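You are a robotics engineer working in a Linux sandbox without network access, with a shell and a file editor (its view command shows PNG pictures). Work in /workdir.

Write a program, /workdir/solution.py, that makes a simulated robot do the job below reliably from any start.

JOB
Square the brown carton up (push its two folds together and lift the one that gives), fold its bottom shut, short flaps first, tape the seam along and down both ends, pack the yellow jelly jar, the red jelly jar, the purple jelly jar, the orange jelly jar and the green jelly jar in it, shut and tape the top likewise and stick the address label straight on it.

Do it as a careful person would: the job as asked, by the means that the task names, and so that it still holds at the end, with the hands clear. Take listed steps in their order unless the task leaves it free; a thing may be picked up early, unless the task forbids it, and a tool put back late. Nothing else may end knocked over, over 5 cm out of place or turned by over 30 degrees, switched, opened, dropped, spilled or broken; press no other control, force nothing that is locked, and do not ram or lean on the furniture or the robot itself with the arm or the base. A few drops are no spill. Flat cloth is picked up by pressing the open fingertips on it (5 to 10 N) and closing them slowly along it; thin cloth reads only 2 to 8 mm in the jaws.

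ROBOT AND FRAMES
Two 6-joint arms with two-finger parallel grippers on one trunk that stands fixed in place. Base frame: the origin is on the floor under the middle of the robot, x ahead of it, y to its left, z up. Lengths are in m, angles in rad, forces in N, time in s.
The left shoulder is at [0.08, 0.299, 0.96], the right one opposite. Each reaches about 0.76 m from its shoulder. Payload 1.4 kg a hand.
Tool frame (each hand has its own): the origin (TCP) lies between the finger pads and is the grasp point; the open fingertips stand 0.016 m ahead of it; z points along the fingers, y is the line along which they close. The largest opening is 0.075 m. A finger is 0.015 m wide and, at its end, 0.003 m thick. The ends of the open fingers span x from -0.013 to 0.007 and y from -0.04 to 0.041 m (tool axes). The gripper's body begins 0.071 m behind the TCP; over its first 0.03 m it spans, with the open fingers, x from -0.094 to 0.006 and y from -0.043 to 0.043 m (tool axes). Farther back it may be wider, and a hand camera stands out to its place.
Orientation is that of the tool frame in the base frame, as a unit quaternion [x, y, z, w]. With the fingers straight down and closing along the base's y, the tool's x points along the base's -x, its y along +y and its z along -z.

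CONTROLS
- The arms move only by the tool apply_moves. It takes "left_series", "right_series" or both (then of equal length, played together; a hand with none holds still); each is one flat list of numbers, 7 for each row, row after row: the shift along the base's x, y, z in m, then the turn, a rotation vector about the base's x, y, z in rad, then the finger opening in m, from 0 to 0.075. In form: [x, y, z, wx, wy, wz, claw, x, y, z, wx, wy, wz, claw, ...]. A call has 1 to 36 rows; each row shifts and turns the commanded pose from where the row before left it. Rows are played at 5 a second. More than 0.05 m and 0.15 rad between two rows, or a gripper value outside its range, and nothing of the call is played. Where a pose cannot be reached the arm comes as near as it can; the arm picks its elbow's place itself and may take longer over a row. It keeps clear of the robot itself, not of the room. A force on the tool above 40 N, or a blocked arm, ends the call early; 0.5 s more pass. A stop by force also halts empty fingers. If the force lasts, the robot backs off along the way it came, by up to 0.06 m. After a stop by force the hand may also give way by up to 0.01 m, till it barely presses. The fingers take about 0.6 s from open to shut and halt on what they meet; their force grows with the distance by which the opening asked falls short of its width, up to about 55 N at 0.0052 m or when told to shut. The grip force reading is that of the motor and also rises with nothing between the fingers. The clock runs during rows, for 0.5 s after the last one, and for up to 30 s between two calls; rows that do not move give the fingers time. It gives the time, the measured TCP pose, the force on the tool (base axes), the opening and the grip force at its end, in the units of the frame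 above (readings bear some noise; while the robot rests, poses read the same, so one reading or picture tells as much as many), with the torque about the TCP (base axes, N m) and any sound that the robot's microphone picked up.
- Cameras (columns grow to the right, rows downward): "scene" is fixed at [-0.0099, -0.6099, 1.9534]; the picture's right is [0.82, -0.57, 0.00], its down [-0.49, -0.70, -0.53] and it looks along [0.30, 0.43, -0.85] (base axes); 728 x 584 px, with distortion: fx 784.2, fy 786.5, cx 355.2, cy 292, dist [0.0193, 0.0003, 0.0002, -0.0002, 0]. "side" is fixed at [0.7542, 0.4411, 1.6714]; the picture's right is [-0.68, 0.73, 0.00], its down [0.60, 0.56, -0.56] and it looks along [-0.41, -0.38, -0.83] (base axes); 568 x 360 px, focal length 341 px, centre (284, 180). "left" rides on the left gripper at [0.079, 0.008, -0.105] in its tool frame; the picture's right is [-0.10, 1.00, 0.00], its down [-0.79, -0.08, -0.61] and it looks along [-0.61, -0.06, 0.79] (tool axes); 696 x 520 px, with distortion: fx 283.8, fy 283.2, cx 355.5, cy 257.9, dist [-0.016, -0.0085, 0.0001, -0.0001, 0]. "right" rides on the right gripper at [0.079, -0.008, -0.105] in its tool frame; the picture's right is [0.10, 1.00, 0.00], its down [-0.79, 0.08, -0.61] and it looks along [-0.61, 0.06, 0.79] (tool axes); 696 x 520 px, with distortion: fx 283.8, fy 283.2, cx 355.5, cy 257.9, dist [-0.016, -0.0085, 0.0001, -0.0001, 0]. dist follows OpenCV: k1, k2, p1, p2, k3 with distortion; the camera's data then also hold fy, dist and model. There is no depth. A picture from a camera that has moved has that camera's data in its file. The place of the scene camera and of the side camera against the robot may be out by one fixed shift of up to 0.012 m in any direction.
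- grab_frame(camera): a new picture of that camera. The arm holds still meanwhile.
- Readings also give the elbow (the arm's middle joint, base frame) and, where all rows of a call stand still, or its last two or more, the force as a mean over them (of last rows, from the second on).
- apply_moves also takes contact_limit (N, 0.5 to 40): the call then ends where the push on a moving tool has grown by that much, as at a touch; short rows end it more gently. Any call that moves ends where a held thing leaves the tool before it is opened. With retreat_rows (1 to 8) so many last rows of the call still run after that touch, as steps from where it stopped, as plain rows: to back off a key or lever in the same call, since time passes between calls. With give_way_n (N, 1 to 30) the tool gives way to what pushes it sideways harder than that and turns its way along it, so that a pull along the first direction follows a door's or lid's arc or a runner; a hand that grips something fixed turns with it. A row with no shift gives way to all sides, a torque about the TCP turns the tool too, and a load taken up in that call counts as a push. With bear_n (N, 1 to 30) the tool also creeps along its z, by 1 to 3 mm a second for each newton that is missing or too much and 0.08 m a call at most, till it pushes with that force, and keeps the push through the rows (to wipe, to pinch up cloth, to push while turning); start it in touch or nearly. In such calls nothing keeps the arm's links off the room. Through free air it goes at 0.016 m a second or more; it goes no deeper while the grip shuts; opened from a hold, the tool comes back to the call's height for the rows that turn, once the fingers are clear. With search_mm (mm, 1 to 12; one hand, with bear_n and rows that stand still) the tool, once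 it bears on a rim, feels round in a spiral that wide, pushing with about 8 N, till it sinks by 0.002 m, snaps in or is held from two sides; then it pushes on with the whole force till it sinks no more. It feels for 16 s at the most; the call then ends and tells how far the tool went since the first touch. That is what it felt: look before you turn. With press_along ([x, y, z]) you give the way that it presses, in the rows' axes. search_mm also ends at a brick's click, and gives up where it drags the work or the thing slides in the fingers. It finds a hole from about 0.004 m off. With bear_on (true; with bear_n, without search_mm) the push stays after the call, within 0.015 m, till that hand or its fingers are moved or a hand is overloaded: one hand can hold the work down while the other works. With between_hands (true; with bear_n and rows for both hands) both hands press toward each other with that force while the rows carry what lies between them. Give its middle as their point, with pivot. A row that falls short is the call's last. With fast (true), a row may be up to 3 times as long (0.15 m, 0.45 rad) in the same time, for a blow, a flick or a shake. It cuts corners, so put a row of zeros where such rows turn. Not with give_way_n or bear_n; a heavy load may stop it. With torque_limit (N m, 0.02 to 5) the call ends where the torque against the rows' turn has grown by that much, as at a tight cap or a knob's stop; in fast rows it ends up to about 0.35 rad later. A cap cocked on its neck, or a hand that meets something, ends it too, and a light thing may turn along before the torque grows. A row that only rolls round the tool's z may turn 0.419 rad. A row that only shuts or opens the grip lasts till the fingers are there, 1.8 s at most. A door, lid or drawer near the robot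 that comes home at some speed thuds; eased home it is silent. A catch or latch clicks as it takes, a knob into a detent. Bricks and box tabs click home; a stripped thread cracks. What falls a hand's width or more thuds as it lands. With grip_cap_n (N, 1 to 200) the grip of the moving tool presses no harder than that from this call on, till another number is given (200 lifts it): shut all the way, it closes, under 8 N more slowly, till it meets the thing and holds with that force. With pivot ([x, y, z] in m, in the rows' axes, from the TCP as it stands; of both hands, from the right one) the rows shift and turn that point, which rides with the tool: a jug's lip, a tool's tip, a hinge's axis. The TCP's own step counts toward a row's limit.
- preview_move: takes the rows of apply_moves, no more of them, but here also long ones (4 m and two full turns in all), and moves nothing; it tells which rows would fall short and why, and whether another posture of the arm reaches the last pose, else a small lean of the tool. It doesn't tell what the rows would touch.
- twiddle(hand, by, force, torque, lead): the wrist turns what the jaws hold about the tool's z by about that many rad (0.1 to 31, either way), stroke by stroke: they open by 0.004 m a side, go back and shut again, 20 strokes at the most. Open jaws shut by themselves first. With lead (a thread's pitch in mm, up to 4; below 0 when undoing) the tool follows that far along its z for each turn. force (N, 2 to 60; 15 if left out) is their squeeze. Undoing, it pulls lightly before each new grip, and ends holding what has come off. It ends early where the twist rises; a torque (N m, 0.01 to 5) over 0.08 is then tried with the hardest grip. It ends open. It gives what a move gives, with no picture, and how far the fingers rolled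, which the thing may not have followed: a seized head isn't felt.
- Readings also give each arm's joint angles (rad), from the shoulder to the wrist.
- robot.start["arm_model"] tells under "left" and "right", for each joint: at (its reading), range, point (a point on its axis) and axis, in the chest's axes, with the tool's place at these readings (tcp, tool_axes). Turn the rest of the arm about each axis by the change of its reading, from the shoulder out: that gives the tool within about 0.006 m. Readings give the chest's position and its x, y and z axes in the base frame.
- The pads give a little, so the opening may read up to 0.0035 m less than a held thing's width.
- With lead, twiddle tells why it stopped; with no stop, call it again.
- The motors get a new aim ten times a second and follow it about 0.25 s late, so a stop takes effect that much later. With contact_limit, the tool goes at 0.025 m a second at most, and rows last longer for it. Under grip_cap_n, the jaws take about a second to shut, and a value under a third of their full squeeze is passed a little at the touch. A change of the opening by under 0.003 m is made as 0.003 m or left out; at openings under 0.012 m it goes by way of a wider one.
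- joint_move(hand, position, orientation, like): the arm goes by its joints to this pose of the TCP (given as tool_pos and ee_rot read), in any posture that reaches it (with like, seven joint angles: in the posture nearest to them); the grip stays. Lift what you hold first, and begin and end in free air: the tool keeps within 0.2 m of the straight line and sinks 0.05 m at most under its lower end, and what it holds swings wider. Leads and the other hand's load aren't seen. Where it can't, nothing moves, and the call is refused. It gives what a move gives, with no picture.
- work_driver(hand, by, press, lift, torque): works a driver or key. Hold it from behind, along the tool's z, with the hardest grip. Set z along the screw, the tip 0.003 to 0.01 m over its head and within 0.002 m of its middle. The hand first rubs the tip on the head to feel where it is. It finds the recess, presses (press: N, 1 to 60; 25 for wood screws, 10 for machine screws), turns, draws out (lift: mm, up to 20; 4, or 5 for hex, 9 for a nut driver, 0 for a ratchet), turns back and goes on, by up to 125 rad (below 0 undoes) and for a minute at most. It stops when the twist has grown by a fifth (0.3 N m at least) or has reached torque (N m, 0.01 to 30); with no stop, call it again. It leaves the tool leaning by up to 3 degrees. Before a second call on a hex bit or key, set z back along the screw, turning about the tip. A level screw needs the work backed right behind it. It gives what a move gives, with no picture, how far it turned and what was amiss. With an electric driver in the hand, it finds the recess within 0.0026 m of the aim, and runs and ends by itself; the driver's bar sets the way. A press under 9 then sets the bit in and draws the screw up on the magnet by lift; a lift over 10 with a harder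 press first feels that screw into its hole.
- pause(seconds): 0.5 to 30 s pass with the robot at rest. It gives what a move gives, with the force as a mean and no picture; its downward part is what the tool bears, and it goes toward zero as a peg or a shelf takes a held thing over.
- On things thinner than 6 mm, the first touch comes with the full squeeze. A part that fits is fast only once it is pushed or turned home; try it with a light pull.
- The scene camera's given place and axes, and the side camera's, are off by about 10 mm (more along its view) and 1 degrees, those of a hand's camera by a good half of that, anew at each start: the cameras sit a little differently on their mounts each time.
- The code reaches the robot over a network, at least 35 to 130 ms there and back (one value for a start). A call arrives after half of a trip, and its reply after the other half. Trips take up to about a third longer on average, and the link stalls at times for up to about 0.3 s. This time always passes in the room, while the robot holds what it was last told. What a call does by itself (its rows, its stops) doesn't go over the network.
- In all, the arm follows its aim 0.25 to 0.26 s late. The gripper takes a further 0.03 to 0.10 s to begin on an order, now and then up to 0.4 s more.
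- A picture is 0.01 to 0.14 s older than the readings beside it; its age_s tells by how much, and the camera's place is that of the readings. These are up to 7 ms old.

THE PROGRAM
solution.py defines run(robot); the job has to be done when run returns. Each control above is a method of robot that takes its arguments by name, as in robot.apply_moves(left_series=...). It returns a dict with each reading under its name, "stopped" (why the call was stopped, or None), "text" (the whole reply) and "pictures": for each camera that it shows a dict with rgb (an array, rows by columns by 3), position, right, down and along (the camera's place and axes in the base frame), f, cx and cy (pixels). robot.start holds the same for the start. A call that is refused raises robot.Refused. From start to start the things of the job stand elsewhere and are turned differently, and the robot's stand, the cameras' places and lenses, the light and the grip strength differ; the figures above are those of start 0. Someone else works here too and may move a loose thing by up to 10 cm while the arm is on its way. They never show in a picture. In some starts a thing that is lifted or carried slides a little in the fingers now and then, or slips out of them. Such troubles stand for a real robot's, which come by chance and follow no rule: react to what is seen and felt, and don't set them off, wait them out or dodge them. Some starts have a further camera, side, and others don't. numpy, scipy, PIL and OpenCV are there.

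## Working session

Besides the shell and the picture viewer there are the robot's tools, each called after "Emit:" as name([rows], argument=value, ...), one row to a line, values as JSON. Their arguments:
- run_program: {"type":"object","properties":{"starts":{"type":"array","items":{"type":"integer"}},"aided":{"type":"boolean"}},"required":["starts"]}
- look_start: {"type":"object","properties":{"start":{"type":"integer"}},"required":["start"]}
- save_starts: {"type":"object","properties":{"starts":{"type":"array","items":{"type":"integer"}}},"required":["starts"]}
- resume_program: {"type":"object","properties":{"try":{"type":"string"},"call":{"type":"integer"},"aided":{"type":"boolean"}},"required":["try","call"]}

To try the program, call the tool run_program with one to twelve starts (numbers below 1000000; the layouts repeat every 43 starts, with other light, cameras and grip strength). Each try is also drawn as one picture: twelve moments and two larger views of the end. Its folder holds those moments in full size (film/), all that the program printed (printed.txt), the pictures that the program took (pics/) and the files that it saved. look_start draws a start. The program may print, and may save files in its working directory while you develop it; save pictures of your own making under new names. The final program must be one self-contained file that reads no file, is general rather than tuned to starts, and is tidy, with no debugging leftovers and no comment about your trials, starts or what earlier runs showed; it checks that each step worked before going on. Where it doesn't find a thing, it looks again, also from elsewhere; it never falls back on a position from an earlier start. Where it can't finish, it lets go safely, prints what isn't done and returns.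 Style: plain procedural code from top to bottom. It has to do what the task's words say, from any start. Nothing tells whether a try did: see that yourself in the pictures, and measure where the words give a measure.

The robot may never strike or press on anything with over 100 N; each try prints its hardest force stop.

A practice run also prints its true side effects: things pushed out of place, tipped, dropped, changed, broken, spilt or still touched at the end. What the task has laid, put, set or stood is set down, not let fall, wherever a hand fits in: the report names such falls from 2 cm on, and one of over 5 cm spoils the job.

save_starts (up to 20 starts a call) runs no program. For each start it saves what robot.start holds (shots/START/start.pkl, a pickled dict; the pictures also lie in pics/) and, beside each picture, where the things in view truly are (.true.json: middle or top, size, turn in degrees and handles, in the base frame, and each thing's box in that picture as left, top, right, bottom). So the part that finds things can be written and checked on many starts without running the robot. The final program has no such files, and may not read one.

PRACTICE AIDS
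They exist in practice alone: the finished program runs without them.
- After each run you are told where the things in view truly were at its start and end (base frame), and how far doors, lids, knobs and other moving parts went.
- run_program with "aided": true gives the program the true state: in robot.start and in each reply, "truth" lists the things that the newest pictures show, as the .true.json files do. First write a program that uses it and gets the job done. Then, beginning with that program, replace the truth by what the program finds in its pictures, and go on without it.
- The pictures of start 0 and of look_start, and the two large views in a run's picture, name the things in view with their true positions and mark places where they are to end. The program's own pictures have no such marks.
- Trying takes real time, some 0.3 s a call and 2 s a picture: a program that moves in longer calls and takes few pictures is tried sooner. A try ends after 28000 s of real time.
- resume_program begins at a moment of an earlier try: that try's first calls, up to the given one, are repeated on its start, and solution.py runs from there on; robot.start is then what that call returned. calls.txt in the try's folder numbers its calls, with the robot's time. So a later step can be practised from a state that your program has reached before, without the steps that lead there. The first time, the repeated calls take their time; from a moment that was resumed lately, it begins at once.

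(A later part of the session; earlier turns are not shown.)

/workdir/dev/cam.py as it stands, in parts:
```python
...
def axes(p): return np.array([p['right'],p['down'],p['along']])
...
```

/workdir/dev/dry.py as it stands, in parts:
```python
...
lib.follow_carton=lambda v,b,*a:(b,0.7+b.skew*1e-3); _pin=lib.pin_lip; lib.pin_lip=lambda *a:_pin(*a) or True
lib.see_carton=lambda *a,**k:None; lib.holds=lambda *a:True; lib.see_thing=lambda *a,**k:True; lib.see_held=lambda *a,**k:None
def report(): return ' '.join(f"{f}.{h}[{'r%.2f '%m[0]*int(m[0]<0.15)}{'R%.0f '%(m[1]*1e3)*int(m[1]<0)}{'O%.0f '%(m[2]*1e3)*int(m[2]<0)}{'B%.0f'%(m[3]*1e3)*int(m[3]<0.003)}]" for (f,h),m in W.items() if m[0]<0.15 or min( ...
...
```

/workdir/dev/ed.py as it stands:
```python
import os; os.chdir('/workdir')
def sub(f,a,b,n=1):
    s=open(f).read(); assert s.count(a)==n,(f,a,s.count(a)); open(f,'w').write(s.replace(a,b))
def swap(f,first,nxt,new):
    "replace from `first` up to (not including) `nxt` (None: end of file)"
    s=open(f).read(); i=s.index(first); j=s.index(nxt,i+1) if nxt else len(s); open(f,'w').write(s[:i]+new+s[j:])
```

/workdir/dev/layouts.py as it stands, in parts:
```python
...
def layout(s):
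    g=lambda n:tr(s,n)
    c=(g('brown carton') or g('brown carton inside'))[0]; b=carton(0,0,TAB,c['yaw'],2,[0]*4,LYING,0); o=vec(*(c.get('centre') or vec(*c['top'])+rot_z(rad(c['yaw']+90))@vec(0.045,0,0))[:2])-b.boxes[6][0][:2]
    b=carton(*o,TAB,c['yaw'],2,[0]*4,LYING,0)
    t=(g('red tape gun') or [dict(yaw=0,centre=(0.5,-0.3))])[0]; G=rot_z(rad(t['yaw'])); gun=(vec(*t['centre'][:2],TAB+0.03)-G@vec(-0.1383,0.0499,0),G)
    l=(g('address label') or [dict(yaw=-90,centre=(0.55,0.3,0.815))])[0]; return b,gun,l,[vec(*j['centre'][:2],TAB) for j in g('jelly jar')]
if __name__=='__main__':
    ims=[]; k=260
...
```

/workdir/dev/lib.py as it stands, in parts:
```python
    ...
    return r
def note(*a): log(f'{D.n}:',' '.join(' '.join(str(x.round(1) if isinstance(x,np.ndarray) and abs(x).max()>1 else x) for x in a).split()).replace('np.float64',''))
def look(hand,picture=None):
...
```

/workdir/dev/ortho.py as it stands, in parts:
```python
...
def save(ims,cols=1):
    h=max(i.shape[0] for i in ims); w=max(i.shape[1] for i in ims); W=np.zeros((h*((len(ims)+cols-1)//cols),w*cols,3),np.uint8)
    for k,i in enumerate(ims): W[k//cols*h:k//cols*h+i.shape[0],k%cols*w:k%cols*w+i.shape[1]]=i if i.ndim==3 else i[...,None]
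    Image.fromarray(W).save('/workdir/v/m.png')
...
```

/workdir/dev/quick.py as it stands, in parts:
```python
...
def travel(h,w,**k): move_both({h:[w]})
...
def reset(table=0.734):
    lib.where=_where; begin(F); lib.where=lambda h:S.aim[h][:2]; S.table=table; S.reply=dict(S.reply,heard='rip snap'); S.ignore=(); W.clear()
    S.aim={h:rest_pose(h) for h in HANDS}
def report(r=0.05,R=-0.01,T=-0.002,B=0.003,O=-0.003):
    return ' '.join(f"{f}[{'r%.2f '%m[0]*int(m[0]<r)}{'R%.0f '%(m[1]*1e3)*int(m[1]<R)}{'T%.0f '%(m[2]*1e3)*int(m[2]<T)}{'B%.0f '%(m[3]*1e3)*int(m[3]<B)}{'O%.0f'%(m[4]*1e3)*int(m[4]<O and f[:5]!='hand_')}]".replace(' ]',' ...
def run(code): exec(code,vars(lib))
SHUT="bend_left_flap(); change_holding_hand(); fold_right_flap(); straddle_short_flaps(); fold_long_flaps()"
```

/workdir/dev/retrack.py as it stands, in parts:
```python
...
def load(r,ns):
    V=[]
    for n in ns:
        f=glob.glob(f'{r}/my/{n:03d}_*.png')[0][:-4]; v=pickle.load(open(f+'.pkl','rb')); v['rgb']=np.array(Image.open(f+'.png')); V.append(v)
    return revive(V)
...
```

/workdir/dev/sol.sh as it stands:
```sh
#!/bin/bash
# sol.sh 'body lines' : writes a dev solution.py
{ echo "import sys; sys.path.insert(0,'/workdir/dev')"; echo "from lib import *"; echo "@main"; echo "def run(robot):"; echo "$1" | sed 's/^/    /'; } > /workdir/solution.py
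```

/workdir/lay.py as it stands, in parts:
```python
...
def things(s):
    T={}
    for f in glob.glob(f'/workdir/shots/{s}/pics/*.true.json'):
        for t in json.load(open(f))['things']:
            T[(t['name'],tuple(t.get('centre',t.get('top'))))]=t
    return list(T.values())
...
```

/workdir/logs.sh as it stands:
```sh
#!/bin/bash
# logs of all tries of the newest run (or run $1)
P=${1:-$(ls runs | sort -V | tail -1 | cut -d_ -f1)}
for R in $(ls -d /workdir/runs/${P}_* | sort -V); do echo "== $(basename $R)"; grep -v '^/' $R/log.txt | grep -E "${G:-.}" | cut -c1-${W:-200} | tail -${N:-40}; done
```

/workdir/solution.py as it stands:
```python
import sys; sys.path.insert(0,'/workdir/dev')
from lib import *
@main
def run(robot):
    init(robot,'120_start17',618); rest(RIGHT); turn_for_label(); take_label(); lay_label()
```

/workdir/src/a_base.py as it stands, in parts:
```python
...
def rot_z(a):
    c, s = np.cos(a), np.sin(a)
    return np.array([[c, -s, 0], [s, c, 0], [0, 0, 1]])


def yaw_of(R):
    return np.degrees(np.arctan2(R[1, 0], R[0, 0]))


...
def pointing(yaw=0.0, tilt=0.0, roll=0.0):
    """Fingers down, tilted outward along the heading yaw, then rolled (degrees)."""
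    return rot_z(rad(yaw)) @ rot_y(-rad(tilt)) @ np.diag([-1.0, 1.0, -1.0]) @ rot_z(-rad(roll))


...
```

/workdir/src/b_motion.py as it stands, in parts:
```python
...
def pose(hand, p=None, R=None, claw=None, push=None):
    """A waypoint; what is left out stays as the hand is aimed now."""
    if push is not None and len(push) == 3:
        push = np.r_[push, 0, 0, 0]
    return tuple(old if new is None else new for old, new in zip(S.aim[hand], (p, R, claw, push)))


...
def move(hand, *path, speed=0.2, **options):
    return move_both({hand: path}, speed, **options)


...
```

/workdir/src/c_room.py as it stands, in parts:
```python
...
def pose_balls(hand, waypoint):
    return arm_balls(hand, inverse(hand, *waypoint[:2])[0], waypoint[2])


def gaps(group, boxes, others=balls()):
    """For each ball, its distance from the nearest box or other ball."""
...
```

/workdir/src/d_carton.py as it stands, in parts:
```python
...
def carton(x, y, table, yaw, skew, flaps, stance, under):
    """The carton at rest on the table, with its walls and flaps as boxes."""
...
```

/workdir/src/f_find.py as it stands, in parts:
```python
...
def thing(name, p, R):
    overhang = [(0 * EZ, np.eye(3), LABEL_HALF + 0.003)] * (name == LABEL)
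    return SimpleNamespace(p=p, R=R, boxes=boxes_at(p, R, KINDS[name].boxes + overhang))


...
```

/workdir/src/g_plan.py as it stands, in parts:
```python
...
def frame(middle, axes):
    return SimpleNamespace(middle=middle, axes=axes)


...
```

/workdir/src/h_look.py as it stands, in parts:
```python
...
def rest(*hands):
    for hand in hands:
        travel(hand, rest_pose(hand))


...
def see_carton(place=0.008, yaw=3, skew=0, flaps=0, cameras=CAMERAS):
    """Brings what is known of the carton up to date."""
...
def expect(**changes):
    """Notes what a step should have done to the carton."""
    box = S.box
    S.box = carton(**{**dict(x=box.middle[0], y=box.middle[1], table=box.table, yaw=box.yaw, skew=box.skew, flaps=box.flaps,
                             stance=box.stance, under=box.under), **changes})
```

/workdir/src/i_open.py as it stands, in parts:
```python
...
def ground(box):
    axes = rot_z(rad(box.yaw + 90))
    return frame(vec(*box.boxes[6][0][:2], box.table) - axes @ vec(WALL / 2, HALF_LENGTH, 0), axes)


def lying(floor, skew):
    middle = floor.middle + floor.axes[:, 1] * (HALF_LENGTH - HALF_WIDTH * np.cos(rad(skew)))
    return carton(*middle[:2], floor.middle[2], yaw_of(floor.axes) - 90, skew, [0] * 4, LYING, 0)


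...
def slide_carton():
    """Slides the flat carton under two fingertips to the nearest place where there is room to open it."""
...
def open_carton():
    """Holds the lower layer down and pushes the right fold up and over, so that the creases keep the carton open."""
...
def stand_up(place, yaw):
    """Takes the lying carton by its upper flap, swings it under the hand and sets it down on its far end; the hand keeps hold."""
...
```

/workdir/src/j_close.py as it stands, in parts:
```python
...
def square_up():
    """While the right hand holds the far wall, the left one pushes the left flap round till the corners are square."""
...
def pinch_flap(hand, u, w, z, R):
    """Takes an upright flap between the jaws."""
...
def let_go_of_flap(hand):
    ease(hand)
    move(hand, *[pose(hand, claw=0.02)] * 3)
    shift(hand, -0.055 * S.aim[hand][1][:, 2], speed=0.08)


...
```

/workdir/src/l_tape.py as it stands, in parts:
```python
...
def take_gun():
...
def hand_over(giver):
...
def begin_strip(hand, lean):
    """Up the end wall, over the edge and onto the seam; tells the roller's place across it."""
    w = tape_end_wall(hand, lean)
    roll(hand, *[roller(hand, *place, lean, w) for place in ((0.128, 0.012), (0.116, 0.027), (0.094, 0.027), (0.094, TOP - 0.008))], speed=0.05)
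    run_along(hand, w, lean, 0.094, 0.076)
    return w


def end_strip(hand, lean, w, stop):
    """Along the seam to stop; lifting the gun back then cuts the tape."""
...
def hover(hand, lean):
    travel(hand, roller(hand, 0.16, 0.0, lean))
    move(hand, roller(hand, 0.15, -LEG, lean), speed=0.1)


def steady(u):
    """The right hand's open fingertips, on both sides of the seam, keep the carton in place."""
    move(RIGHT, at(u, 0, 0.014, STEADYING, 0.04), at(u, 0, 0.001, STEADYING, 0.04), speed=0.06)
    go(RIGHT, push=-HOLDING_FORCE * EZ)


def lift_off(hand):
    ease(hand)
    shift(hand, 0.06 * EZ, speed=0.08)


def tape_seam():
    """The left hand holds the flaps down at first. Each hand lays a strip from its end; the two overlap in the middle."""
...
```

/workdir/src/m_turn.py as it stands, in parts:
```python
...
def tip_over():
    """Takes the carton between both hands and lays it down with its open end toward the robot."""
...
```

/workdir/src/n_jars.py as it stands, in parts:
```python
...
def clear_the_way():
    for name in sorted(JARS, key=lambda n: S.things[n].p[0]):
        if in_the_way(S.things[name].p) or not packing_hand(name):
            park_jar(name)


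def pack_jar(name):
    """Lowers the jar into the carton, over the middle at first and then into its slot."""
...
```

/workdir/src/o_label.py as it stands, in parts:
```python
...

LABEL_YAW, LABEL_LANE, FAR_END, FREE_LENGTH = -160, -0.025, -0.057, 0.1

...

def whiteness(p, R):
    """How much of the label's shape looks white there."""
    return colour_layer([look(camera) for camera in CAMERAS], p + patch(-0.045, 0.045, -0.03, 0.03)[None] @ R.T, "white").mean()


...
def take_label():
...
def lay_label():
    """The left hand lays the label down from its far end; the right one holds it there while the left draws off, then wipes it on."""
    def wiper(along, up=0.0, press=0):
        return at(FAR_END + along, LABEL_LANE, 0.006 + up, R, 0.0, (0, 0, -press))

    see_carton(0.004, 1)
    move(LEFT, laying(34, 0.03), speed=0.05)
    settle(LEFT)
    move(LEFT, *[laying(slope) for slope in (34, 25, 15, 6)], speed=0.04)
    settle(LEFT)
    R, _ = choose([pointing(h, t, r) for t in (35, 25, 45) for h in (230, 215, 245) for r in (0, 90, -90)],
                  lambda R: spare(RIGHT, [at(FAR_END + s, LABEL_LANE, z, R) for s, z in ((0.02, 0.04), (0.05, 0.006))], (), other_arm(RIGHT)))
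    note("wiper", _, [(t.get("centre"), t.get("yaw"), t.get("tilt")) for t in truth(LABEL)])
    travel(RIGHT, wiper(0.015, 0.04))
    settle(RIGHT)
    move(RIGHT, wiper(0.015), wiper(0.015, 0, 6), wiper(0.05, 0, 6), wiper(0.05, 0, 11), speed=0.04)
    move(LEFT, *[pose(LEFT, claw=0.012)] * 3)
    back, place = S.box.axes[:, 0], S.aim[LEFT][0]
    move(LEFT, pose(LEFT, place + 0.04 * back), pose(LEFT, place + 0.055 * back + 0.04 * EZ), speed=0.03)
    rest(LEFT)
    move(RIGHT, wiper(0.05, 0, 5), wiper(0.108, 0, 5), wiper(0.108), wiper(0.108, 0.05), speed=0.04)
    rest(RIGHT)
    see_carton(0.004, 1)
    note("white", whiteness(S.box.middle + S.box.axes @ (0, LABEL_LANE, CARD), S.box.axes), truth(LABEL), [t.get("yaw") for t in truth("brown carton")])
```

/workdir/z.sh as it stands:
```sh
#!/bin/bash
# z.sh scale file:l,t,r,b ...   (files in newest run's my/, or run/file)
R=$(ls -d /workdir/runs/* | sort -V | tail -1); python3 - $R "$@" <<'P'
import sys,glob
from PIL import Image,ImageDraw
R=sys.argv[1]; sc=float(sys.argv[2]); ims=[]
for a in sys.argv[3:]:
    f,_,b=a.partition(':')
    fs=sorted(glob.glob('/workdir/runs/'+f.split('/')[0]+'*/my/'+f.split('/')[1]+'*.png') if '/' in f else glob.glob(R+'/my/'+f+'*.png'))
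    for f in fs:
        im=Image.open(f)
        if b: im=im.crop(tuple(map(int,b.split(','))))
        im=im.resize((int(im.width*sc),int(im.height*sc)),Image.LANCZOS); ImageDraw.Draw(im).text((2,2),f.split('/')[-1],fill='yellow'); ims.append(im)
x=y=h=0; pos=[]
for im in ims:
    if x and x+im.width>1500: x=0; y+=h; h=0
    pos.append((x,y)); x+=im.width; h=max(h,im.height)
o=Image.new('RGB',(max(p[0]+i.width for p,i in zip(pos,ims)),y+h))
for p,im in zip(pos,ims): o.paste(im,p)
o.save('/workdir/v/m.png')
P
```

```bash
cd /workdir && python3 dev/post.py 121 623 636
```

```text
624 travel L[-77 -2 40] e[-2 -2 0] r1 F[-1 -5 -1] o0 R[324 48 150] e[1 1 -1] r1 F[0 0 0] o75 | err[1 -1 3] y0.1 s-2 t90 bb90 bt90 ft90 lb90 lt90 rt90 rw89
625 travel L[-77 -1 41] e[-2 -1 0] r1 F[-1 -2 0] o0 R[79 3 42] e[4 3 1] r1 F[5 -3 -1] o0 | err[1 -1 3] y0.1 s-2 t90 bb90 bt90 ft90 lb90 lt90 rt90 rw89
626 together L[-75 31 1] e[-4 -48 -5] r10 F[0 -13 5] o0 R[66 1 3] e[21 16 -3] r5 F[3 3 3] o0 | err[7 -16 3] y7.1 s-2 t90 bb90 bt90 ft90 lb90 lt90 rt90 rw89
627 settle L[-73 85 2] e[-2 6 -4] r1 F[-1 -4 3] o0 R[39 -28 3] e[-6 -13 -2] r3 F[-1 0 2] o0 | err[11 -51 3] y23.1 s-2 t90 bt90 ft90 lb90 lt90 rt90 rw89
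628 settle L[-73 86 2] e[-2 7 -4] r1 F[-1 -1 6] o0 R[39 -27 3] e[-6 -12 -2] r2 F[0 -2 3] o0 | err[11 -51 3] y23.1 s-2 t90 bt90 ft90 lb90 lt90 rt90 rw89
629 settle R[39 -26 4] e[-6 -11 -2] r2 F[0 -2 2] o0 | err[11 -51 3] y23.1 s-2 t90 bt90 ft90 lb90 lt90 rt90 rw89
630 settle L[-73 85 2] e[-1 6 -4] r1 F[-1 -4 3] o0 R[41 -20 3] e[-4 -5 -3] r1 F[-3 -2 3] o0 | err[11 -51 3] y23.1 s-2 t90 bt90 ft90 lb90 lt90 rt90 rw89
631 settle L[-73 86 3] e[-1 6 -3] r1 F[0 -2 2] o0 R[44 -10 3] e[-1 5 -3] r1 F[-2 -2 2] o0 | err[11 -51 3] y23.1 s-2 t90 bt90 ft90 lb90 lt90 rt90 rw89
632 ease L[-73 80 6] e[-2 1 0] r0 F[0 -7 0] o0 R[46 -13 3] e[1 3 -3] r1 F[1 0 -1] o0 | err[11 -51 3] y23.1 s-2 t90 bt90 ft90 lb90 lt90 rt90 rw89
633 together L[-77 0 55] e[-2 0 -1] r0 F[-3 2 0] o0 R[74 3 52] e[-1 3 -4] r1 F[1 0 -2] o0 | err[10 -16 3] y-15.8 s-1 t90 bt90 ft90 lb90 lt90 rt90 rw89
634 travel L[61 -294 151] e[-3 2 0] r1 F[-3 1 2] o75 R[73 2 53] e[-2 2 -3] r0 F[0 0 -1] o0 | err[10 -16 3] y-15.8 s-1 t90 bb90 bt90 ft90 lt90 rt90 rw89
635 travel L[62 -294 150] e[-1 1 -1] r1 F[0 1 1] o75 R[248 223 152] e[-4 0 1] r1 F[-1 -1 1] o75 | err[10 -16 3] y-15.8 s-1 t90 bt90 ft90 lt90 rt90 rw89
```

```bash
cd /workdir && python3 - <<'E'
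import sys; sys.path.insert(0,'dev')
from ed import *
swap('src/o_label.py','LABEL_YAW, LABEL_LANE','def whiteness','''LABEL_YAW, LABEL_LANE, FAR_END, FREE_LENGTH = -166, -0.025, -0.057, 0.1


def swivel(yaw):
    """The left fingertips push the near wall by its left end, so that the carton turns about a point on its right half."""
    def pusher(share, off, up=0.0, press=0):
        Q = rot_z(rad(share * (yaw - start.yaw)))
        base = frame(pivot + Q @ (start.middle - pivot), Q @ start.axes)
        return on(base, (-0.085, -HALF_WIDTH - CARD - 0.004 - off, up - 0.03), ACROSS_FLAT, 0.0, press * EY)

    start, pivot = S.box, S.box.middle + 0.055 * S.box.axes[:, 0]
    travel(LEFT, pusher(0, 0.02, 0.04))
    move(LEFT, pusher(0, 0.012), pusher(0, 0), *[pusher(share, 0, 0, 1.5) for share in np.linspace(0.15, 1, 6)], speed=0.04)
    move(LEFT, pusher(1, 0.015), pusher(1, 0.02, 0.08), speed=0.08)
    middle = pivot + rot_z(rad(yaw - start.yaw)) @ (start.middle - pivot)
    expect(x=middle[0], y=middle[1], yaw=yaw)
    rest(LEFT)
    see_carton(0.012, 6)


def turn_for_label():
    """Turns the shut carton so that the left hand can lay the label along it."""
    see_carton(0.005, 2)
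    for _ in range(3):
        if S.box.yaw > LABEL_YAW + 7:
            swivel(LABEL_YAW)


''')
E
cat > dev/t.py <<'E'
from quick import *
from layouts import layout
lib.whiteness=lambda *a:0; lib.truth=lambda *a:[]; lib.note=lambda *a:0
for ly in (-160,-166,-172):
  for e in (-6,0,6):
    reset(); S.errors[LEFT][3]=rad(e); S.box=carton(0.415,0.025,S.table,-118,90,[90]*4,STANDING,90); S.things[LABEL]=thing(LABEL,vec(0.54,0.32,0.809),np.eye(3)); lib.LABEL_YAW=ly
    run('turn_for_label(); take_label(); lay_label()'); print(ly,e,S.box.middle,report(r=0.1,R=0.005,O=0.005))
print(sorted([(round(l['centre'][1],2),round(l['centre'][0],2),round(l['yaw']+90),s) for s in range(43) for l in [layout(s)[2]]]))
E
cd dev && python3 t.py
```

```text
-160 -6 [ 0.441 -0.005  0.839] take_label.l[B-8] lay_label.l[R-7]
-160 0 [ 0.441 -0.005  0.839] take_label.l[B-8] lay_label.l[R-7]
-160 6 [ 0.441 -0.005  0.839] take_label.l[B-8] lay_label.l[R-7]
-166 -6 [ 0.443 -0.01   0.839] take_label.l[B-8] lay_label.l[R-7]
-166 0 [ 0.443 -0.01   0.839] take_label.l[B-8] lay_label.l[R-7]
-166 6 [ 0.443 -0.01   0.839] take_label.l[B-8] lay_label.l[R-7]
-172 -6 [ 0.444 -0.016  0.839] take_label.l[B-8] lay_label.l[R-5]
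-172 0 [ 0.444 -0.016  0.839] take_label.l[B-8] lay_label.l[R-5]
-172 6 [ 0.444 -0.016  0.839] take_label.l[B-8] lay_label.l[R-5]
[(0.12, 0.56, 24, 29), (0.14, 0.64, 11, 1), (0.15, 0.59, 0, 21), (0.16, 0.61, -2, 35), (0.19, 0.62, -5, 36), (0.2, 0.54, 0, 19), (0.2, 0.59, 0, 13), (0.2, 0.59, 0, 28), (0.22, 0.64, 28, 11), (0.23, 0.62, -4, 42), (0.24, 0.62, 5, 14), (0.25, 0.59, -5, 23), (0.26, 0.59, 0, 3), (0.26, 0.59, 0, 8), (0.26, 0.59, 0, 20), (0.26, 0.59, 0, 33), (0.27, 0.51, -9, 9), (0.27, 0.58, 15, 18), (0.27, 0.62, -13, 26), (0.28, 0.6, -18, 39), (0.29, 0.59, 4, 24), (0.29, 0.62, -10, 25), (0.3, 0.54, 0, 17), (0.3, 0.54, 1, 0), (0.3, 0.59, 0, 2), (0.3, 0.59, 0, 41), (0.32, 0.53, -2, 27), (0.32, 0.58, -20, 12), (0.33, 0.55, -33, 16), (0.33, 0.61, 11, 7), (0.34, 0.58, -8, 32), (0.34, 0.58, -2, 4), (0.34, 0.58, 4, 10), (0.34, 0.61, 20, 31), (0.34, 0.62, -12, 15), (0.34, 0.63, 1, 40), (0.35, 0.56, -13, 37), (0.35, 0.59, 0, 6), (0.35, 0.59, 0, 38), (0.35, 0.64, 2, 5), (0.36, 0.58, -6, 34), (0.36, 0.65, 2, 22), (0.39, 0.64, -13, 30)]
```

```bash
cd /workdir && python3 - <<'E'
import sys; sys.path.insert(0,'dev')
from ed import *
sub('src/o_label.py','pose(LEFT, place + 0.04 * back), pose(LEFT, place + 0.055 * back + 0.04 * EZ)','pose(LEFT, place + 0.035 * back), pose(LEFT, place + 0.04 * back + 0.04 * EZ)')
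sub('dev/dry.py','lib.see_held=lambda *a,**k:None','lib.whiteness=lambda *a:0')
E
dev/sol.sh "init(robot,'120_start17',618); rest(RIGHT); turn_for_label(); take_label(); lay_label()"; python3 dev/dry.py
```

```text
end 618 59
travel.l[r0.14 ] lay_label.l[R-3 ]
```

Emit:
resume_program(try="runs/120_start17", call=618, aided=true)

```text
start 17: the program ran to its end; ended at 1271 s after 66 calls; force stops 0; side effects: none; picture: runs/122_start17/film.png
truly, at the start (base frame, m): brown carton middle [0.445, 0.085, 0.742], turned -90.0 degrees; jelly jar middle [0.331, 0.439, 0.772], turned 65.0 degrees; brown carton inside top [0.4, 0.085, 0.818], turned -90.0 degrees; jelly jar middle [0.409, 0.342, 0.772], turned -115.0 degrees; jelly jar middle [0.426, 0.441, 0.772], turned -154.0 degrees; jelly jar middle [0.51, -0.43, 0.772], turned -110.0 degrees; jelly jar middle [0.369, -0.496, 0.772], turned 27.0 degrees; address label middle [0.54, 0.305, 0.815], turned -90.0 degrees; red tape gun middle [0.489, -0.303, 0.769], turned 5.0 degrees; parcel twine middle [0.61, -0.49, 0.778], turned -90.0 degrees; brown carton right bottom flap middle [0.36, -0.1, 0.744], turned to -0.0 degrees (shut 90.0, open 0.0); gift tag box middle [0.57, 0.535, 0.755], turned -82.0 degrees; brown carton right wall middle [0.445, -0.1, 0.744], turned to 2.0 degrees (shut 90.0, open 0.0); brown carton back bottom flap middle [0.356, -0.065, 0.751], turned to 0.0 degrees (shut 90.0, open 0.0); brown carton back wall middle [0.445, -0.065, 0.751], turned to 178.0 degrees (shut 90.0, open 0.0); label feeder middle [0.566, 0.305, 0.777], turned -90.0 degrees
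truly, at the end (base frame, m): brown carton middle [0.48, -0.121, 0.792], turned -164.0 degrees; brown carton inside top [0.459, -0.048, 0.748], turned -164.0 degrees; address label middle [0.45, -0.025, 0.845], turned -73.0 degrees; brown carton right top flap middle [0.386, -0.068, 0.839], turned to 89.9 degrees (shut 90.0, open 0.0); brown carton right wall middle [0.35, -0.079, 0.792], turned to 88.7 degrees (shut 90.0, open 0.0); brown carton front top flap middle [0.47, -0.085, 0.843], turned to 90.2 degrees (shut 90.0, open 0.0); red tape gun middle [0.482, -0.304, 0.769], turned 7.0 degrees; brown carton back wall middle [0.434, 0.025, 0.792], turned to 91.3 degrees (shut 90.0, open 0.0); brown carton back top flap middle [0.445, -0.011, 0.843], turned to 90.2 degrees (shut 90.0, open 0.0); label feeder middle [0.566, 0.305, 0.777], turned -90.0 degrees; brown carton left top flap middle [0.528, -0.028, 0.839], turned to 89.9 degrees (shut 90.0, open 0.0)
truly, parts that move: brown carton right bottom flap turns from 90 (shut) to 0 (open) degrees: -0 at the start, -0 to -0 on the way, -0 at the end; brown carton right wall turns from 90 (shut) to 0 (open) degrees: 2 at the start, 2 to 88.8 on the way, 88.7 at the end; brown carton back bottom flap turns from 90 (shut) to 0 (open) degrees: 0 at the start, 0 to 0 on the way, 0 at the end; brown carton back wall turns from 90 (shut) to 0 (open) degrees: 178 at the start, 91.2 to 178 on the way, 91.3 at the end; brown carton right top flap turns from 90 (shut) to 0 (open) degrees: 90 at the start, 89.9 to 90 on the way, 89.9 at the end; brown carton back top flap turns from 90 (shut) to 0 (open) degrees: 90.3 at the start, 90.2 to 90.3 on the way, 90.2 at the end; brown carton left top flap turns from 90 (shut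) to 0 (open) degrees: 90 at the start, 89.9 to 90 on the way, 89.9 at the end; brown carton front top flap turns from 90 (shut) to 0 (open) degrees: 90.3 at the start, 90.2 to 90.3 on the way, 90.2 at the end
```

```bash
cd /workdir && W=500 ./logs.sh; ls runs/122*/my | tail -12
```

```text
== 122_start17
623: see 0.61 (0.410,0.025) t-0 y-121 s90 [90 90 93 89] | err[1 -2 3] y-0.0 s-2 t90 bt90 ft90 lt90 rt90 rw89
631: see 0.63 (0.460,-0.019) t-0 y-151 s90 [90 90 93 89] | err[3 2 3] y0.9 s-2 t90 bt90 ft90 lt90 rt90 rw89
639: see 0.64 (0.468,-0.037) t-0 y-161 s90 [90 90 93 89] | err[3 4 3] y1.4 s-2 t90 bt90 ft90 lt90 rt90 rw89
643: address label 0.89 0.59
643: thing address label [-1 -1 1]
654: white 0.018009486304532384 [[0.46, -0.022, 0.928]]
660: see 0.56 (0.469,-0.035) t-0 y-161 s90 [90 90 93 89] | err[1 3 3] y1.6 s-2 t90 bt90 ft90 lt90 rt90 rw89
665: wiper 1 [([0.454, -0.024, 0.854], -72.0, 3)]
681: see 0.66 (0.468,-0.037) t-0 y-161 s90 [90 90 93 89] | err[2 4 3] y1.2 s-2 t90 bt90 ft90 lt90 rt90 rw89
684: white 0.8344395576328228 [{'name': 'address label', 'centre': [0.45, -0.025, 0.845], 'size': [0.076, 0.114, 0.0], 'yaw': -73.0, 'tilt': 0, 'foot_top_z': [0.845, 0.846]}] [-164.0]
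end 684 1266
679_left.png
680_right.pkl
680_right.png
681_scene.pkl
681_scene.png
681_track.pkl
682_left.pkl
682_left.png
683_right.pkl
683_right.png
684_scene.pkl
684_scene.png
```

View /workdir/runs/122_start17/film.png

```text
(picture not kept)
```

```bash
cd /workdir && ./z.sh 1.3 '682:150,0,550,330' '683:150,0,550,330' '684:380,150,640,400'
```

```text
(no output)
```

View /workdir/v/m.png

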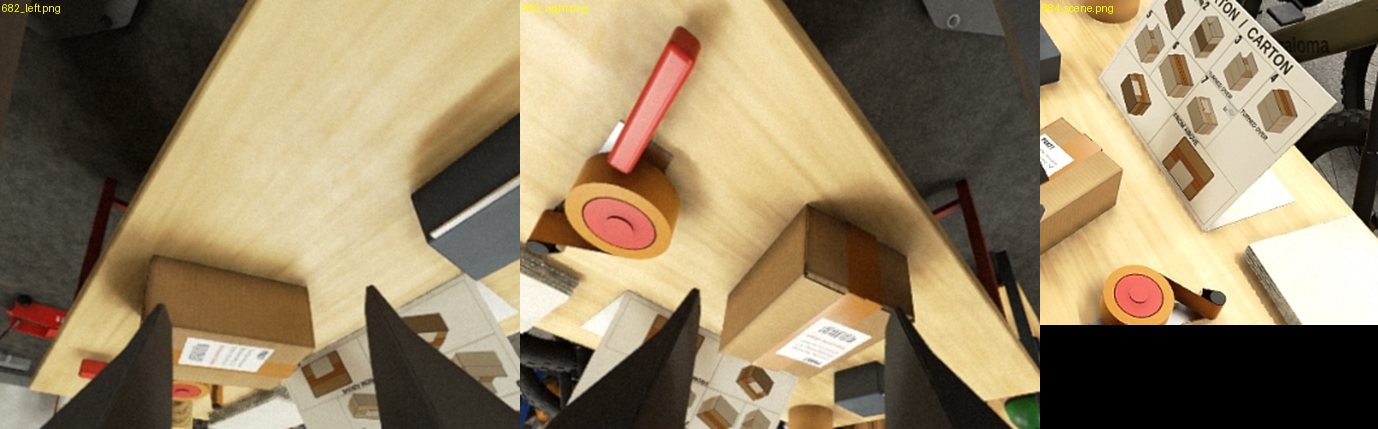

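```bash
cd /workdir && python3 - <<'E'
from PIL import Image
import glob
ims=[]
im=Image.open('runs/122_start17/my/684_scene.png').crop((410,150,620,360)).resize((840,840),Image.LANCZOS); ims.append(im)
im=Image.open('runs/122_start17/my/642_left.png'); ims.append(im)
o=Image.new('RGB',(840+696,840)); o.paste(ims[0],(0,0)); o.paste(ims[1],(840,0)); o.save('v/m.png')
E
```

```text
(no output)
```

View /workdir/v/m.png

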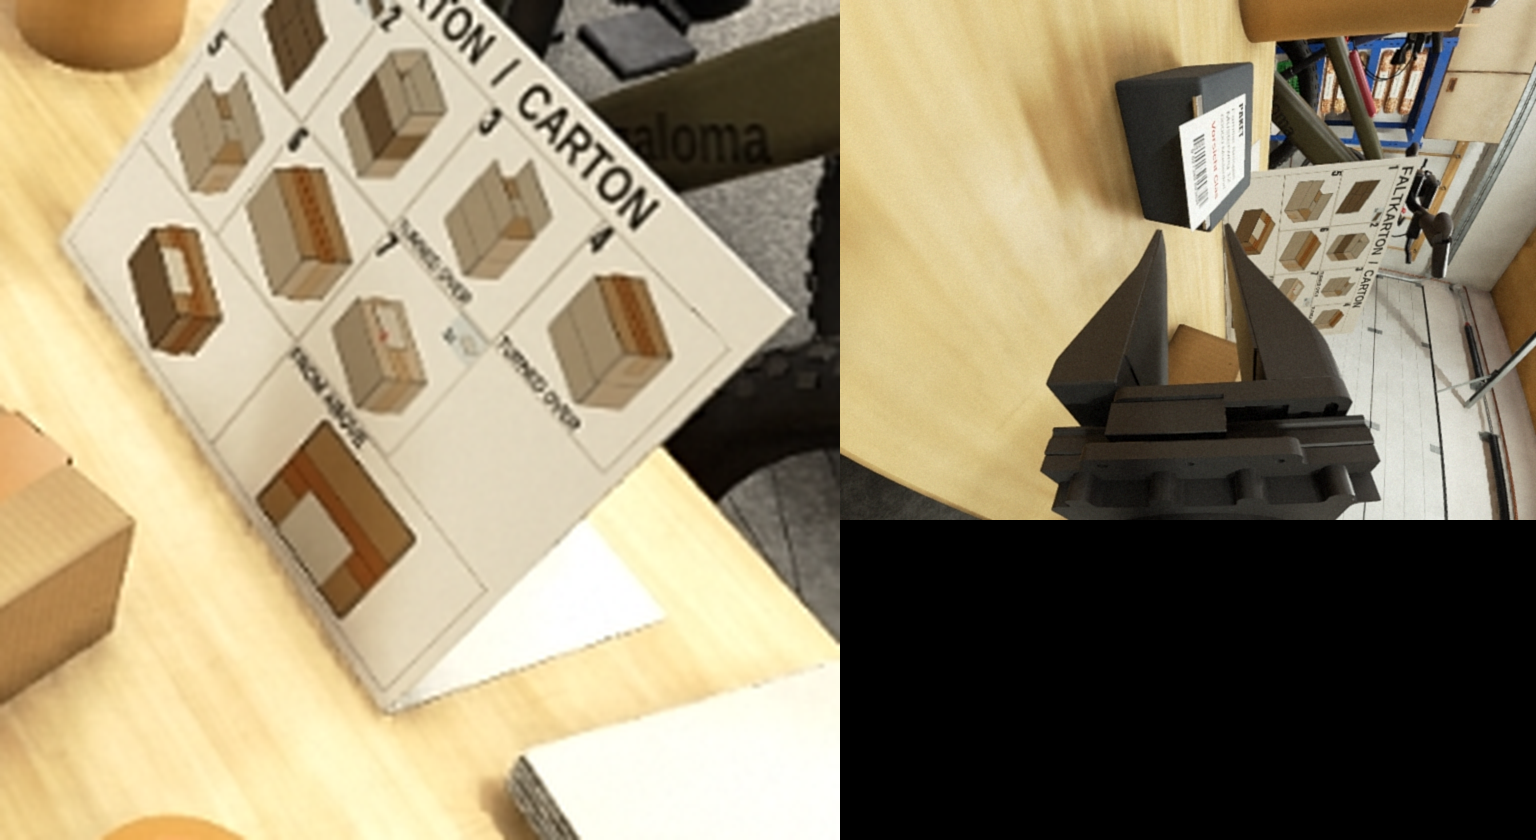

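```bash
cd /workdir && sed -i 's/= -166, -0.025, -0.057, 0.1/= -166, -0.027, -0.057, 0.1/' src/o_label.py && cat > dev/allq.py <<'E'
"allq.py [layouts] : the whole job on the teleporting stand-in, for each layout"
from quick import *
from layouts import layout
lib.whiteness=lambda *a:0; lib.truth=lambda *a:[]
NAMES=pickle.load(open('/workdir/cache/jarnames.pk','rb'))
def setup(s):
    reset(); b,gun,l,J=layout(s); S.box=b
    S.things[GUN]=thing(GUN,*gun); S.things[LABEL]=thing(LABEL,vec(*l['centre'][:2],S.table+0.075),rot_z(rad(l['yaw']+90)))
    for n,xy in NAMES[s].items(): S.things[n]=thing(n,vec(*xy[:2],S.table),np.eye(3))
    S.ignore=()
said=[]
lib.note=lambda *a:said.append(' '.join(str(np.round(x,2)) if not isinstance(x,str) else x for x in a)) if a[0] in('park','place') or a[0]=='slide' and (any(a[1]) or a[2]<0.5) else 0
if __name__=='__main__':
    body=os.environ.get('BODY') or f"""
clear_the_way(); slide_carton(); open_carton(); stand_up(PLACE,YAW); square_up(); {SHUT}; tape_seam(); rest(RIGHT); tip_over(); stand_up(PLACE,YAW); let_go_of_flap(RIGHT); expect(flaps=[0]*4,skew=90); rest(RIGHT)
for n in JARS: pack_jar(n)
pinch_flap(RIGHT, 0.025, HALF_WIDTH + CARD / 2, FLAP - 0.017, pointing(180, 40)); {SHUT}; tape_seam(); turn_for_label(); take_label(); lay_label()"""
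    for s in [int(a) for a in sys.argv[1:]] or range(43):
        said.clear(); t=time.time()
        try: setup(s); run(body); e=''
        except Exception as x:
            import traceback; e='FAIL '+repr(x)+traceback.extract_tb(x.__traceback__)[-1].name
        out=[x for x in report().replace('] ',']|').split('|') if x and not re.fullmatch(r'(take_gun|take_jar|put_gun_back|take_label|pack_jar|park_jar)\..\[(T-?\d+ ?)?(B-?\d+)?\]',x)] if (re:=__import__('re')) else 0
        print(s,'; '.join(said),e,' '.join(out),f'{time.time()-t:.0f}s',flush=True)
E
cd dev && python3 -c "
import pickle; N=pickle.load(open('/workdir/cache/jarnames.pk','rb')); print(len(N),[s for s in N if len(N[s])<5], N[1])"; timeout 550 python3 allq.py 17 0 1 29 21 35 19
```

```text
43 [] {'red': (0.624, 0.28), 'purple': (0.449, 0.091), 'orange': (0.407, -0.589), 'green': (0.506, -0.574), 'yellow': (0.536, 0.262)}
17   travel.r[r0.04] end_strip.r[O-3] hover.l[B2] tip_over.r[r0.02] 3s
0 park yellow left 0 [0.4  0.3  0.73]  travel.r[r0.04] end_strip.r[O-3] hover.l[B1] tip_over.r[r0.02] 3s
1 park purple left 0 [0.42 0.26 0.73]; park red left 24 [0.44 0.36 0.73]; slide [  0.     0.04 -30.  ] 1.0  travel.l[r0.01] travel.r[r0.04] drag.l[r0.04] drag.r[r0.05] end_strip.r[O-3] tip_over.l[B-3] tip_over.r[r0.02] 8s
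29 park red left 0 [0.44 0.48 0.73]; park yellow left 0 [0.42 0.26 0.73]; park green right 24 [ 0.37 -0.52  0.73]; slide [0.04 0.02 0.  ] 1.0  travel.r[r0.04] tape_end_wall.l[B-9] begin_strip.l[B0] run_along.l[B2] end_strip.r[O-3] hover.l[B-1] tip_over.l[B-3] tip_over.r[r0.02] swivel.l[B-6] 5s
21 park red left 0 [0.44 0.26 0.73]; park purple left 0 [0.44 0.36 0.73]; park orange right 32 [ 0.44 -0.56  0.73]; park yellow right 48 [ 0.37 -0.4   0.73]; slide [0.02 0.   0.  ] 1.0  travel.l[B-1] travel.r[r0.04] end_strip.r[O-3] hover.l[B2] tip_over.l[B-5] tip_over.r[r0.02] swivel.l[B2] 5s
35 park red left 0 [0.44 0.4  0.73]; park green right 32 [ 0.44 -0.56  0.73] FAIL Trouble('the yellow jar cannot be moved')park_jar  1s
19 park red left 0 [0.37 0.42 0.73]; park yellow left 0 [0.37 0.26 0.73]; slide [  0.06   0.02 -10.  ] 0.99  travel.l[B-14] travel.r[r0.04] tape_end_wall.l[B-28] begin_strip.l[B-2] end_strip.r[O-3] hover.l[B-25] tip_over.l[B-4] tip_over.r[r0.02] 6s
```

```bash
cd /workdir/dev && sed -i "s/def report(r=0.05,R=-0.01,T=-0.002,B=0.003,O=-0.003)/def report(r=0.015,R=-0.01,T=-0.002,B=0.0,O=-0.005)/" quick.py && (timeout 550 python3 allq.py $(seq 0 21) > /tmp/a1.txt & timeout 550 python3 allq.py $(seq 22 42) > /tmp/a2.txt; wait); cat /tmp/a1.txt /tmp/a2.txt | sed -E 's/ +/ /g; s/ 0.73\]/]/g; s/\[ /[/g; s/park //g; s/ left/ L/g; s/ right/ R/g; s/ [0-9]+s$//'
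```

```text
0 yellow L 0 [0.4 0.3]
1 purple L 0 [0.42 0.26]; red L 24 [0.44 0.36]; slide [0. 0.04 -30. ] 1.0 travel.l[r0.01] tip_over.l[B-3]
2 purple L 48 [0.44 0.28]
3 yellow L 0 [0.44 0.26] travel.l[B-1] hover.l[B-1] tip_over.l[B-5]
4 slide [0. 0.04 -10. ] 0.81
5 slide [0. 0.06 10. ] 1.0
6 yellow L 0 [0.37 0.32]
7 red L 24 [0.37 0.42]; slide [-0.02 0.06 0. ] 1.0
8 yellow L 0 [0.44 0.26] travel.l[B-1] hover.l[B-1] tip_over.l[B-5]
9 yellow L 48 [0.37 0.26]; slide [0. -0.02 0. ] 1.0 travel.l[B-7] tape_end_wall.l[B-1] hover.l[B-12] tip_over.l[B-18]
10 slide [0.02 0.04 0. ] 1.0
11 yellow L 0 [0.44 0.26]; red L 0 [0.42 0.36]; slide [-0.02 0.1 0. ] 0.9 tip_over.l[B-5]
12 slide [0.02 0.02 -10. ] 0.92
13 red L 8 [0.44 0.26]; green R 24 [0.44 -0.52]; slide [0.02 0. 0. ] 0.89 travel.l[B-3] hover.l[B-1] tip_over.l[B-5]
14 yellow L 0 [0.44 0.26]; slide [0.04 0. -20. ] 0.85 tip_over.l[B-5]
15 purple L 32 [0.44 0.48]; slide [0. 0.04 -20. ] 1.0
16 slide [-0.02 0.02 -20. ] 0.95 travel.l[r-0.07] take_label.l[r-0.12 B-9]
17
18 hover.l[B-1]
19 red L 0 [0.37 0.42]; yellow L 0 [0.37 0.26]; slide [0.06 0.02 -10. ] 0.99 travel.l[B-14] tape_end_wall.l[B-28] begin_strip.l[B-2] hover.l[B-25] tip_over.l[B-4]
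20 yellow L 40 [0.44 0.26] travel.l[B-1] hover.l[B-1] tip_over.l[B-6]
21 red L 0 [0.44 0.26]; purple L 0 [0.44 0.36]; orange R 32 [0.44 -0.56]; yellow R 48 [0.37 -0.4]; slide [0.02 0. 0. ] 1.0 travel.l[B-1] tip_over.l[B-5]
22 slide [-0.02 0.02 0. ] 1.0
23 travel.l[B-6] tape_end_wall.l[B-1] hover.l[B-2]
24 yellow L 0 [0.44 0.46]; slide [0.02 -0.02 10. ] 1.0
25 purple L 32 [0.44 0.56]
26 yellow L 0 [0.44 0.26]; green R 24 [0.44 -0.56]; slide [0.02 0.02 0. ] 0.9 tip_over.l[B-5]
27 slide [-0.04 0.06 0. ] 1.0 travel.r[r-0.03] open_carton.r[r-0.02]
28 orange R 32 [0.42 -0.34] FAIL Trouble('the yellow jar cannot be moved')park_jar
29 red L 0 [0.44 0.48]; yellow L 0 [0.42 0.26]; green R 24 [0.37 -0.52]; slide [0.04 0.02 0. ] 1.0 tape_end_wall.l[B-9] hover.l[B-1] tip_over.l[B-3] swivel.l[B-6]
30 red L 0 [0.42 0.38]
31 slide [0. 0.02 -30. ] 0.92
32 slide [0. 0.02 0. ] 0.87
33 yellow L 0 [0.4 0.26]; red L 0 [0.44 0.34] travel.l[B-1] hover.l[B-1]
34 yellow L 24 [0.44 0.26]; slide [0.02 0.06 10. ] -1.75 travel.r[R-18] open_carton.l[R-13] stand_up.r[R-10] tip_over.l[B-5]
35 red L 0 [0.44 0.4]; green R 32 [0.44 -0.56] FAIL Trouble('the yellow jar cannot be moved')park_jar
36 yellow L 0 [0.44 0.26]; green R 24 [0.37 -0.5]; slide [0.04 0.06 10. ] 1.0 tip_over.l[B-5]
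37 purple L 24 [0.44 0.46]
38
39 yellow L 0 [0.42 0.26]; slide [-0.04 0. 0. ] 0.99 tip_over.l[B-3]
40 slide [-0.02 0.02 0. ] 0.93
41 yellow L 24 [0.44 0.36]
42 orange R 32 [0.44 -0.56]; green R 24 [0.44 -0.46]; yellow L 48 [0.44 0.52]; slide [0. 0. 0.] -20.42 FAIL TypeError('loop of ufunc does not support argument 0 of type NoneType which has no callable radians method')pointing
```

```bash
cd /workdir/dev && cat > t.py <<'E'
from allq import *
import sys
def score(x,y,yaw,part):
    setup(17); S.things={GUN:S.things[GUN]}; S.ignore=(GUN,)
    S.box=carton(x,y,S.table,yaw,90,[0]*4,STANDING,90)
    if part=='A': run('pinch_flap(RIGHT, 0.025, HALF_WIDTH + CARD / 2, FLAP - 0.017, pointing(180, 40));'+SHUT+'; take_gun(); hover(RIGHT,28); end_strip(RIGHT, 28, begin_strip(RIGHT, 28), 0.012); lift_off(LEFT)')
    else:
        run('expect(flaps=[90]*4); take_gun(); hand_over(RIGHT)'); W.clear()
        run('hover(LEFT, 25); travel(RIGHT, at(0.025, 0, 0.05, STEADYING, 0.04)); steady(0.025); w = begin_strip(LEFT, 25); steady(0.088); end_strip(LEFT, 25, w, -0.048); lift_off(RIGHT)')
    for k in list(W):
        if k.startswith('take_gun'): del W[k]
    r=min(W,key=lambda k:W[k][0]); R=min(W,key=lambda k:W[k][1])
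    return f'{W[r][0]*100:3.0f}{r[:2]}{r[-1]}{W[R][1]*1000:3.0f}'
part=sys.argv[1]
for yaw in ((-104,-110,-118) if part=='A' else (-100,-110,-120,-130,-140)):
    for y in ((0.03,0,-0.02) if part=='A' else (0.0,-0.04,-0.08)):
        print(part,yaw,y,' | '.join(score(x,y,yaw,part) for x in (0.38,0.395,0.41,0.43,0.45)))
E
(python3 t.py A > /tmp/a1.txt & python3 t.py B > /tmp/a2.txt; wait); cat /tmp/a1.txt /tmp/a2.txt
```

```text
A -104 0.03 -16trr 19 | -21trr 31 | -25trr 41 | -29trr 55 | -32trr 70
A -104 0 -31trr 28 | -34trr 37 | -37trr 47 | -39trr 62 | -41trr 72
A -104 -0.02 -41trr 39 | -43trr 46 | -45trr 54 | -46trr 63 | -47trr 66
A -110 0.03   5for  4 |  10for 15 |   2trr 25 |  -7trr 39 | -13trr 53
A -110 0  -2for 12 |  -5trr 24 | -12trr 34 | -19trr 47 | -23trr 61
A -110 -0.02 -10trr 20 | -17trr 29 | -23trr 39 | -27trr 53 | -31trr 67
A -118 0.03  -1trr-25 |   5trr-11 |  10trr  1 |  18trr 16 |  25for 30
A -118 0  -3trr-13 |   2for  3 |   6for 13 |  12for 26 |  15trr 39
A -118 -0.02  -8for -1 |  -4for 10 |   1for 20 |   7for 34 |   4trr 46
B -100 0.0  36tal 84 |  40tal 95 |  45tal100 |  52tal103 |  59tal105
B -100 -0.04  36tal 75 |  41tal 86 |  46tal 89 |  53tal 95 |  60tal 99
B -100 -0.08  39hol 66 |  43hol 71 |  48hol 76 |  55hol 82 |  63hol 87
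B -110 0.0  49enl 93 |  54enl 94 |  59enl 96 |  66enl 99 |  73enl102
B -110 -0.04  54tal 96 |  60enl 99 |  65enl104 |  71enl107 |  79enl111
B -110 -0.08  56tal 81 |  62tal 87 |  67tal 90 |  75tal 95 |  83tal 99
B -120 0.0  60enl 82 |  66enl 91 |  71enl 92 |  79enl 95 |  82trl 98
B -120 -0.04  58str 82 |  63str 97 |  69str103 |  77str105 |  85str107
B -120 -0.08  54str 82 |  60str 97 |  66str102 |  74str105 |  82str104
B -130 0.0  59str 51 |  64str 65 |  68trl 80 |  68trl 89 |  69trl 93
B -130 -0.04  51str 51 |  56str 65 |  61str 80 |  68str 99 |  76str103
B -130 -0.08  45str 51 |  50str 65 |  56str 80 |  63str 99 |  71str106
B -140 0.0  56trl 25 |  56trl 39 |  56trl 53 |  45trl 72 |  30trl 87
B -140 -0.04  48str 25 |  52str 39 |  57str 53 |  46trl 72 |  31trl 92
B -140 -0.08  40str 25 |  45str 39 |  50str 53 |  45trl 72 |  30trl 92
```

```bash
cd /workdir/dev && cat > t.py <<'E'
from allq import *
import quick
B=[]; _r=quick.record
def record(h,w): B.append(pose_balls(h,w))
quick.record=record
setup(17); S.things={GUN:S.things[GUN]}
run('S.box=lying(ground(S.box),43); stand_up(PLACE,YAW)'); B.clear()
run(f'square_up(); {SHUT}; tape_seam(); rest(RIGHT); tip_over(); stand_up(PLACE,YAW)')
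B=np.vstack(B); B=B[B[:,2]-B[:,3]<S.table+0.09]; B=B[(B[:,1]>-0.2)]
for x in np.arange(0.33,0.68,0.03):
    ys=np.arange(-0.3,0.45,0.01); g=gaps(np.array([(x,y,S.table+0.045,0.03) for y in ys]),[],B); bad=ys[g<0.015]
    print(round(x,2),(round(bad.min(),2),round(bad.max(),2)) if len(bad) else None,end='; ')
print()
for s in (28,35,42,21,34,16,27):
    setup(s); print(s,{n[:3]:tuple(t.p[:2].round(2).tolist()) for n,t in S.things.items()},round(yaw_of(S.things[GUN].R)),S.box.middle[:2],S.box.yaw)
E
python3 t.py | sed 's/np.float64//g'
```

```text
0.33 None; 0.36 None; 0.39 ((0.14), (0.28)); 0.42 ((-0.17), (0.28)); 0.45 ((-0.19), (0.29)); 0.48 ((-0.2), (0.29)); 0.51 ((-0.22), (0.27)); 0.54 ((-0.21), (0.27)); 0.57 None; 0.6 None; 0.63 None; 0.66 None; 
28 {'tap': (0.68, -0.44), 'add': (0.59, 0.2), 'yel': (0.68, 0.01), 'red': (0.42, 0.35), 'pur': (0.51, 0.28), 'ora': (0.58, -0.57), 'gre': (0.45, -0.54)} 5 [ 0.445 -0.09 ] -90.0
35 {'tap': (0.68, -0.51), 'add': (0.61, 0.16), 'yel': (0.68, 0.04), 'red': (0.46, 0.1), 'pur': (0.41, 0.29), 'ora': (0.49, -0.62), 'gre': (0.56, -0.64)} 4 [ 0.389 -0.191] -90.0
42 {'tap': (0.64, -0.35), 'add': (0.62, 0.23), 'yel': (0.67, 0.0), 'pur': (0.42, 0.29), 'ora': (0.57, -0.62), 'gre': (0.59, -0.49), 'red': (0.44, 0.41)} 0 [ 0.447 -0.136] -81.0
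21 {'tap': (0.68, -0.49), 'add': (0.59, 0.16), 'yel': (0.67, -0.1), 'red': (0.46, 0.17), 'pur': (0.48, 0.09), 'ora': (0.54, -0.64), 'gre': (0.39, -0.62)} 5 [ 0.445 -0.14 ] -90.0
34 {'tap': (0.63, -0.23), 'add': (0.58, 0.36), 'yel': (0.62, 0.21), 'red': (0.36, 0.36), 'pur': (0.37, 0.54), 'ora': (0.41, -0.46), 'gre': (0.4, -0.37)} 11 [ 0.328 -0.006] -109.0
16 {'tap': (0.7, -0.3), 'add': (0.55, 0.33), 'yel': (0.48, 0.54), 'red': (0.42, 0.32), 'pur': (0.42, 0.43), 'ora': (0.41, -0.51), 'gre': (0.52, -0.47)} 12 [ 0.479 -0.033] -64.0
27 {'tap': (0.71, -0.36), 'add': (0.53, 0.32), 'yel': (0.39, 0.27), 'red': (0.4, 0.4), 'pur': (0.5, 0.5), 'ora': (0.4, -0.49), 'gre': (0.52, -0.5)} -5 [ 0.449 -0.071] -60.0
```

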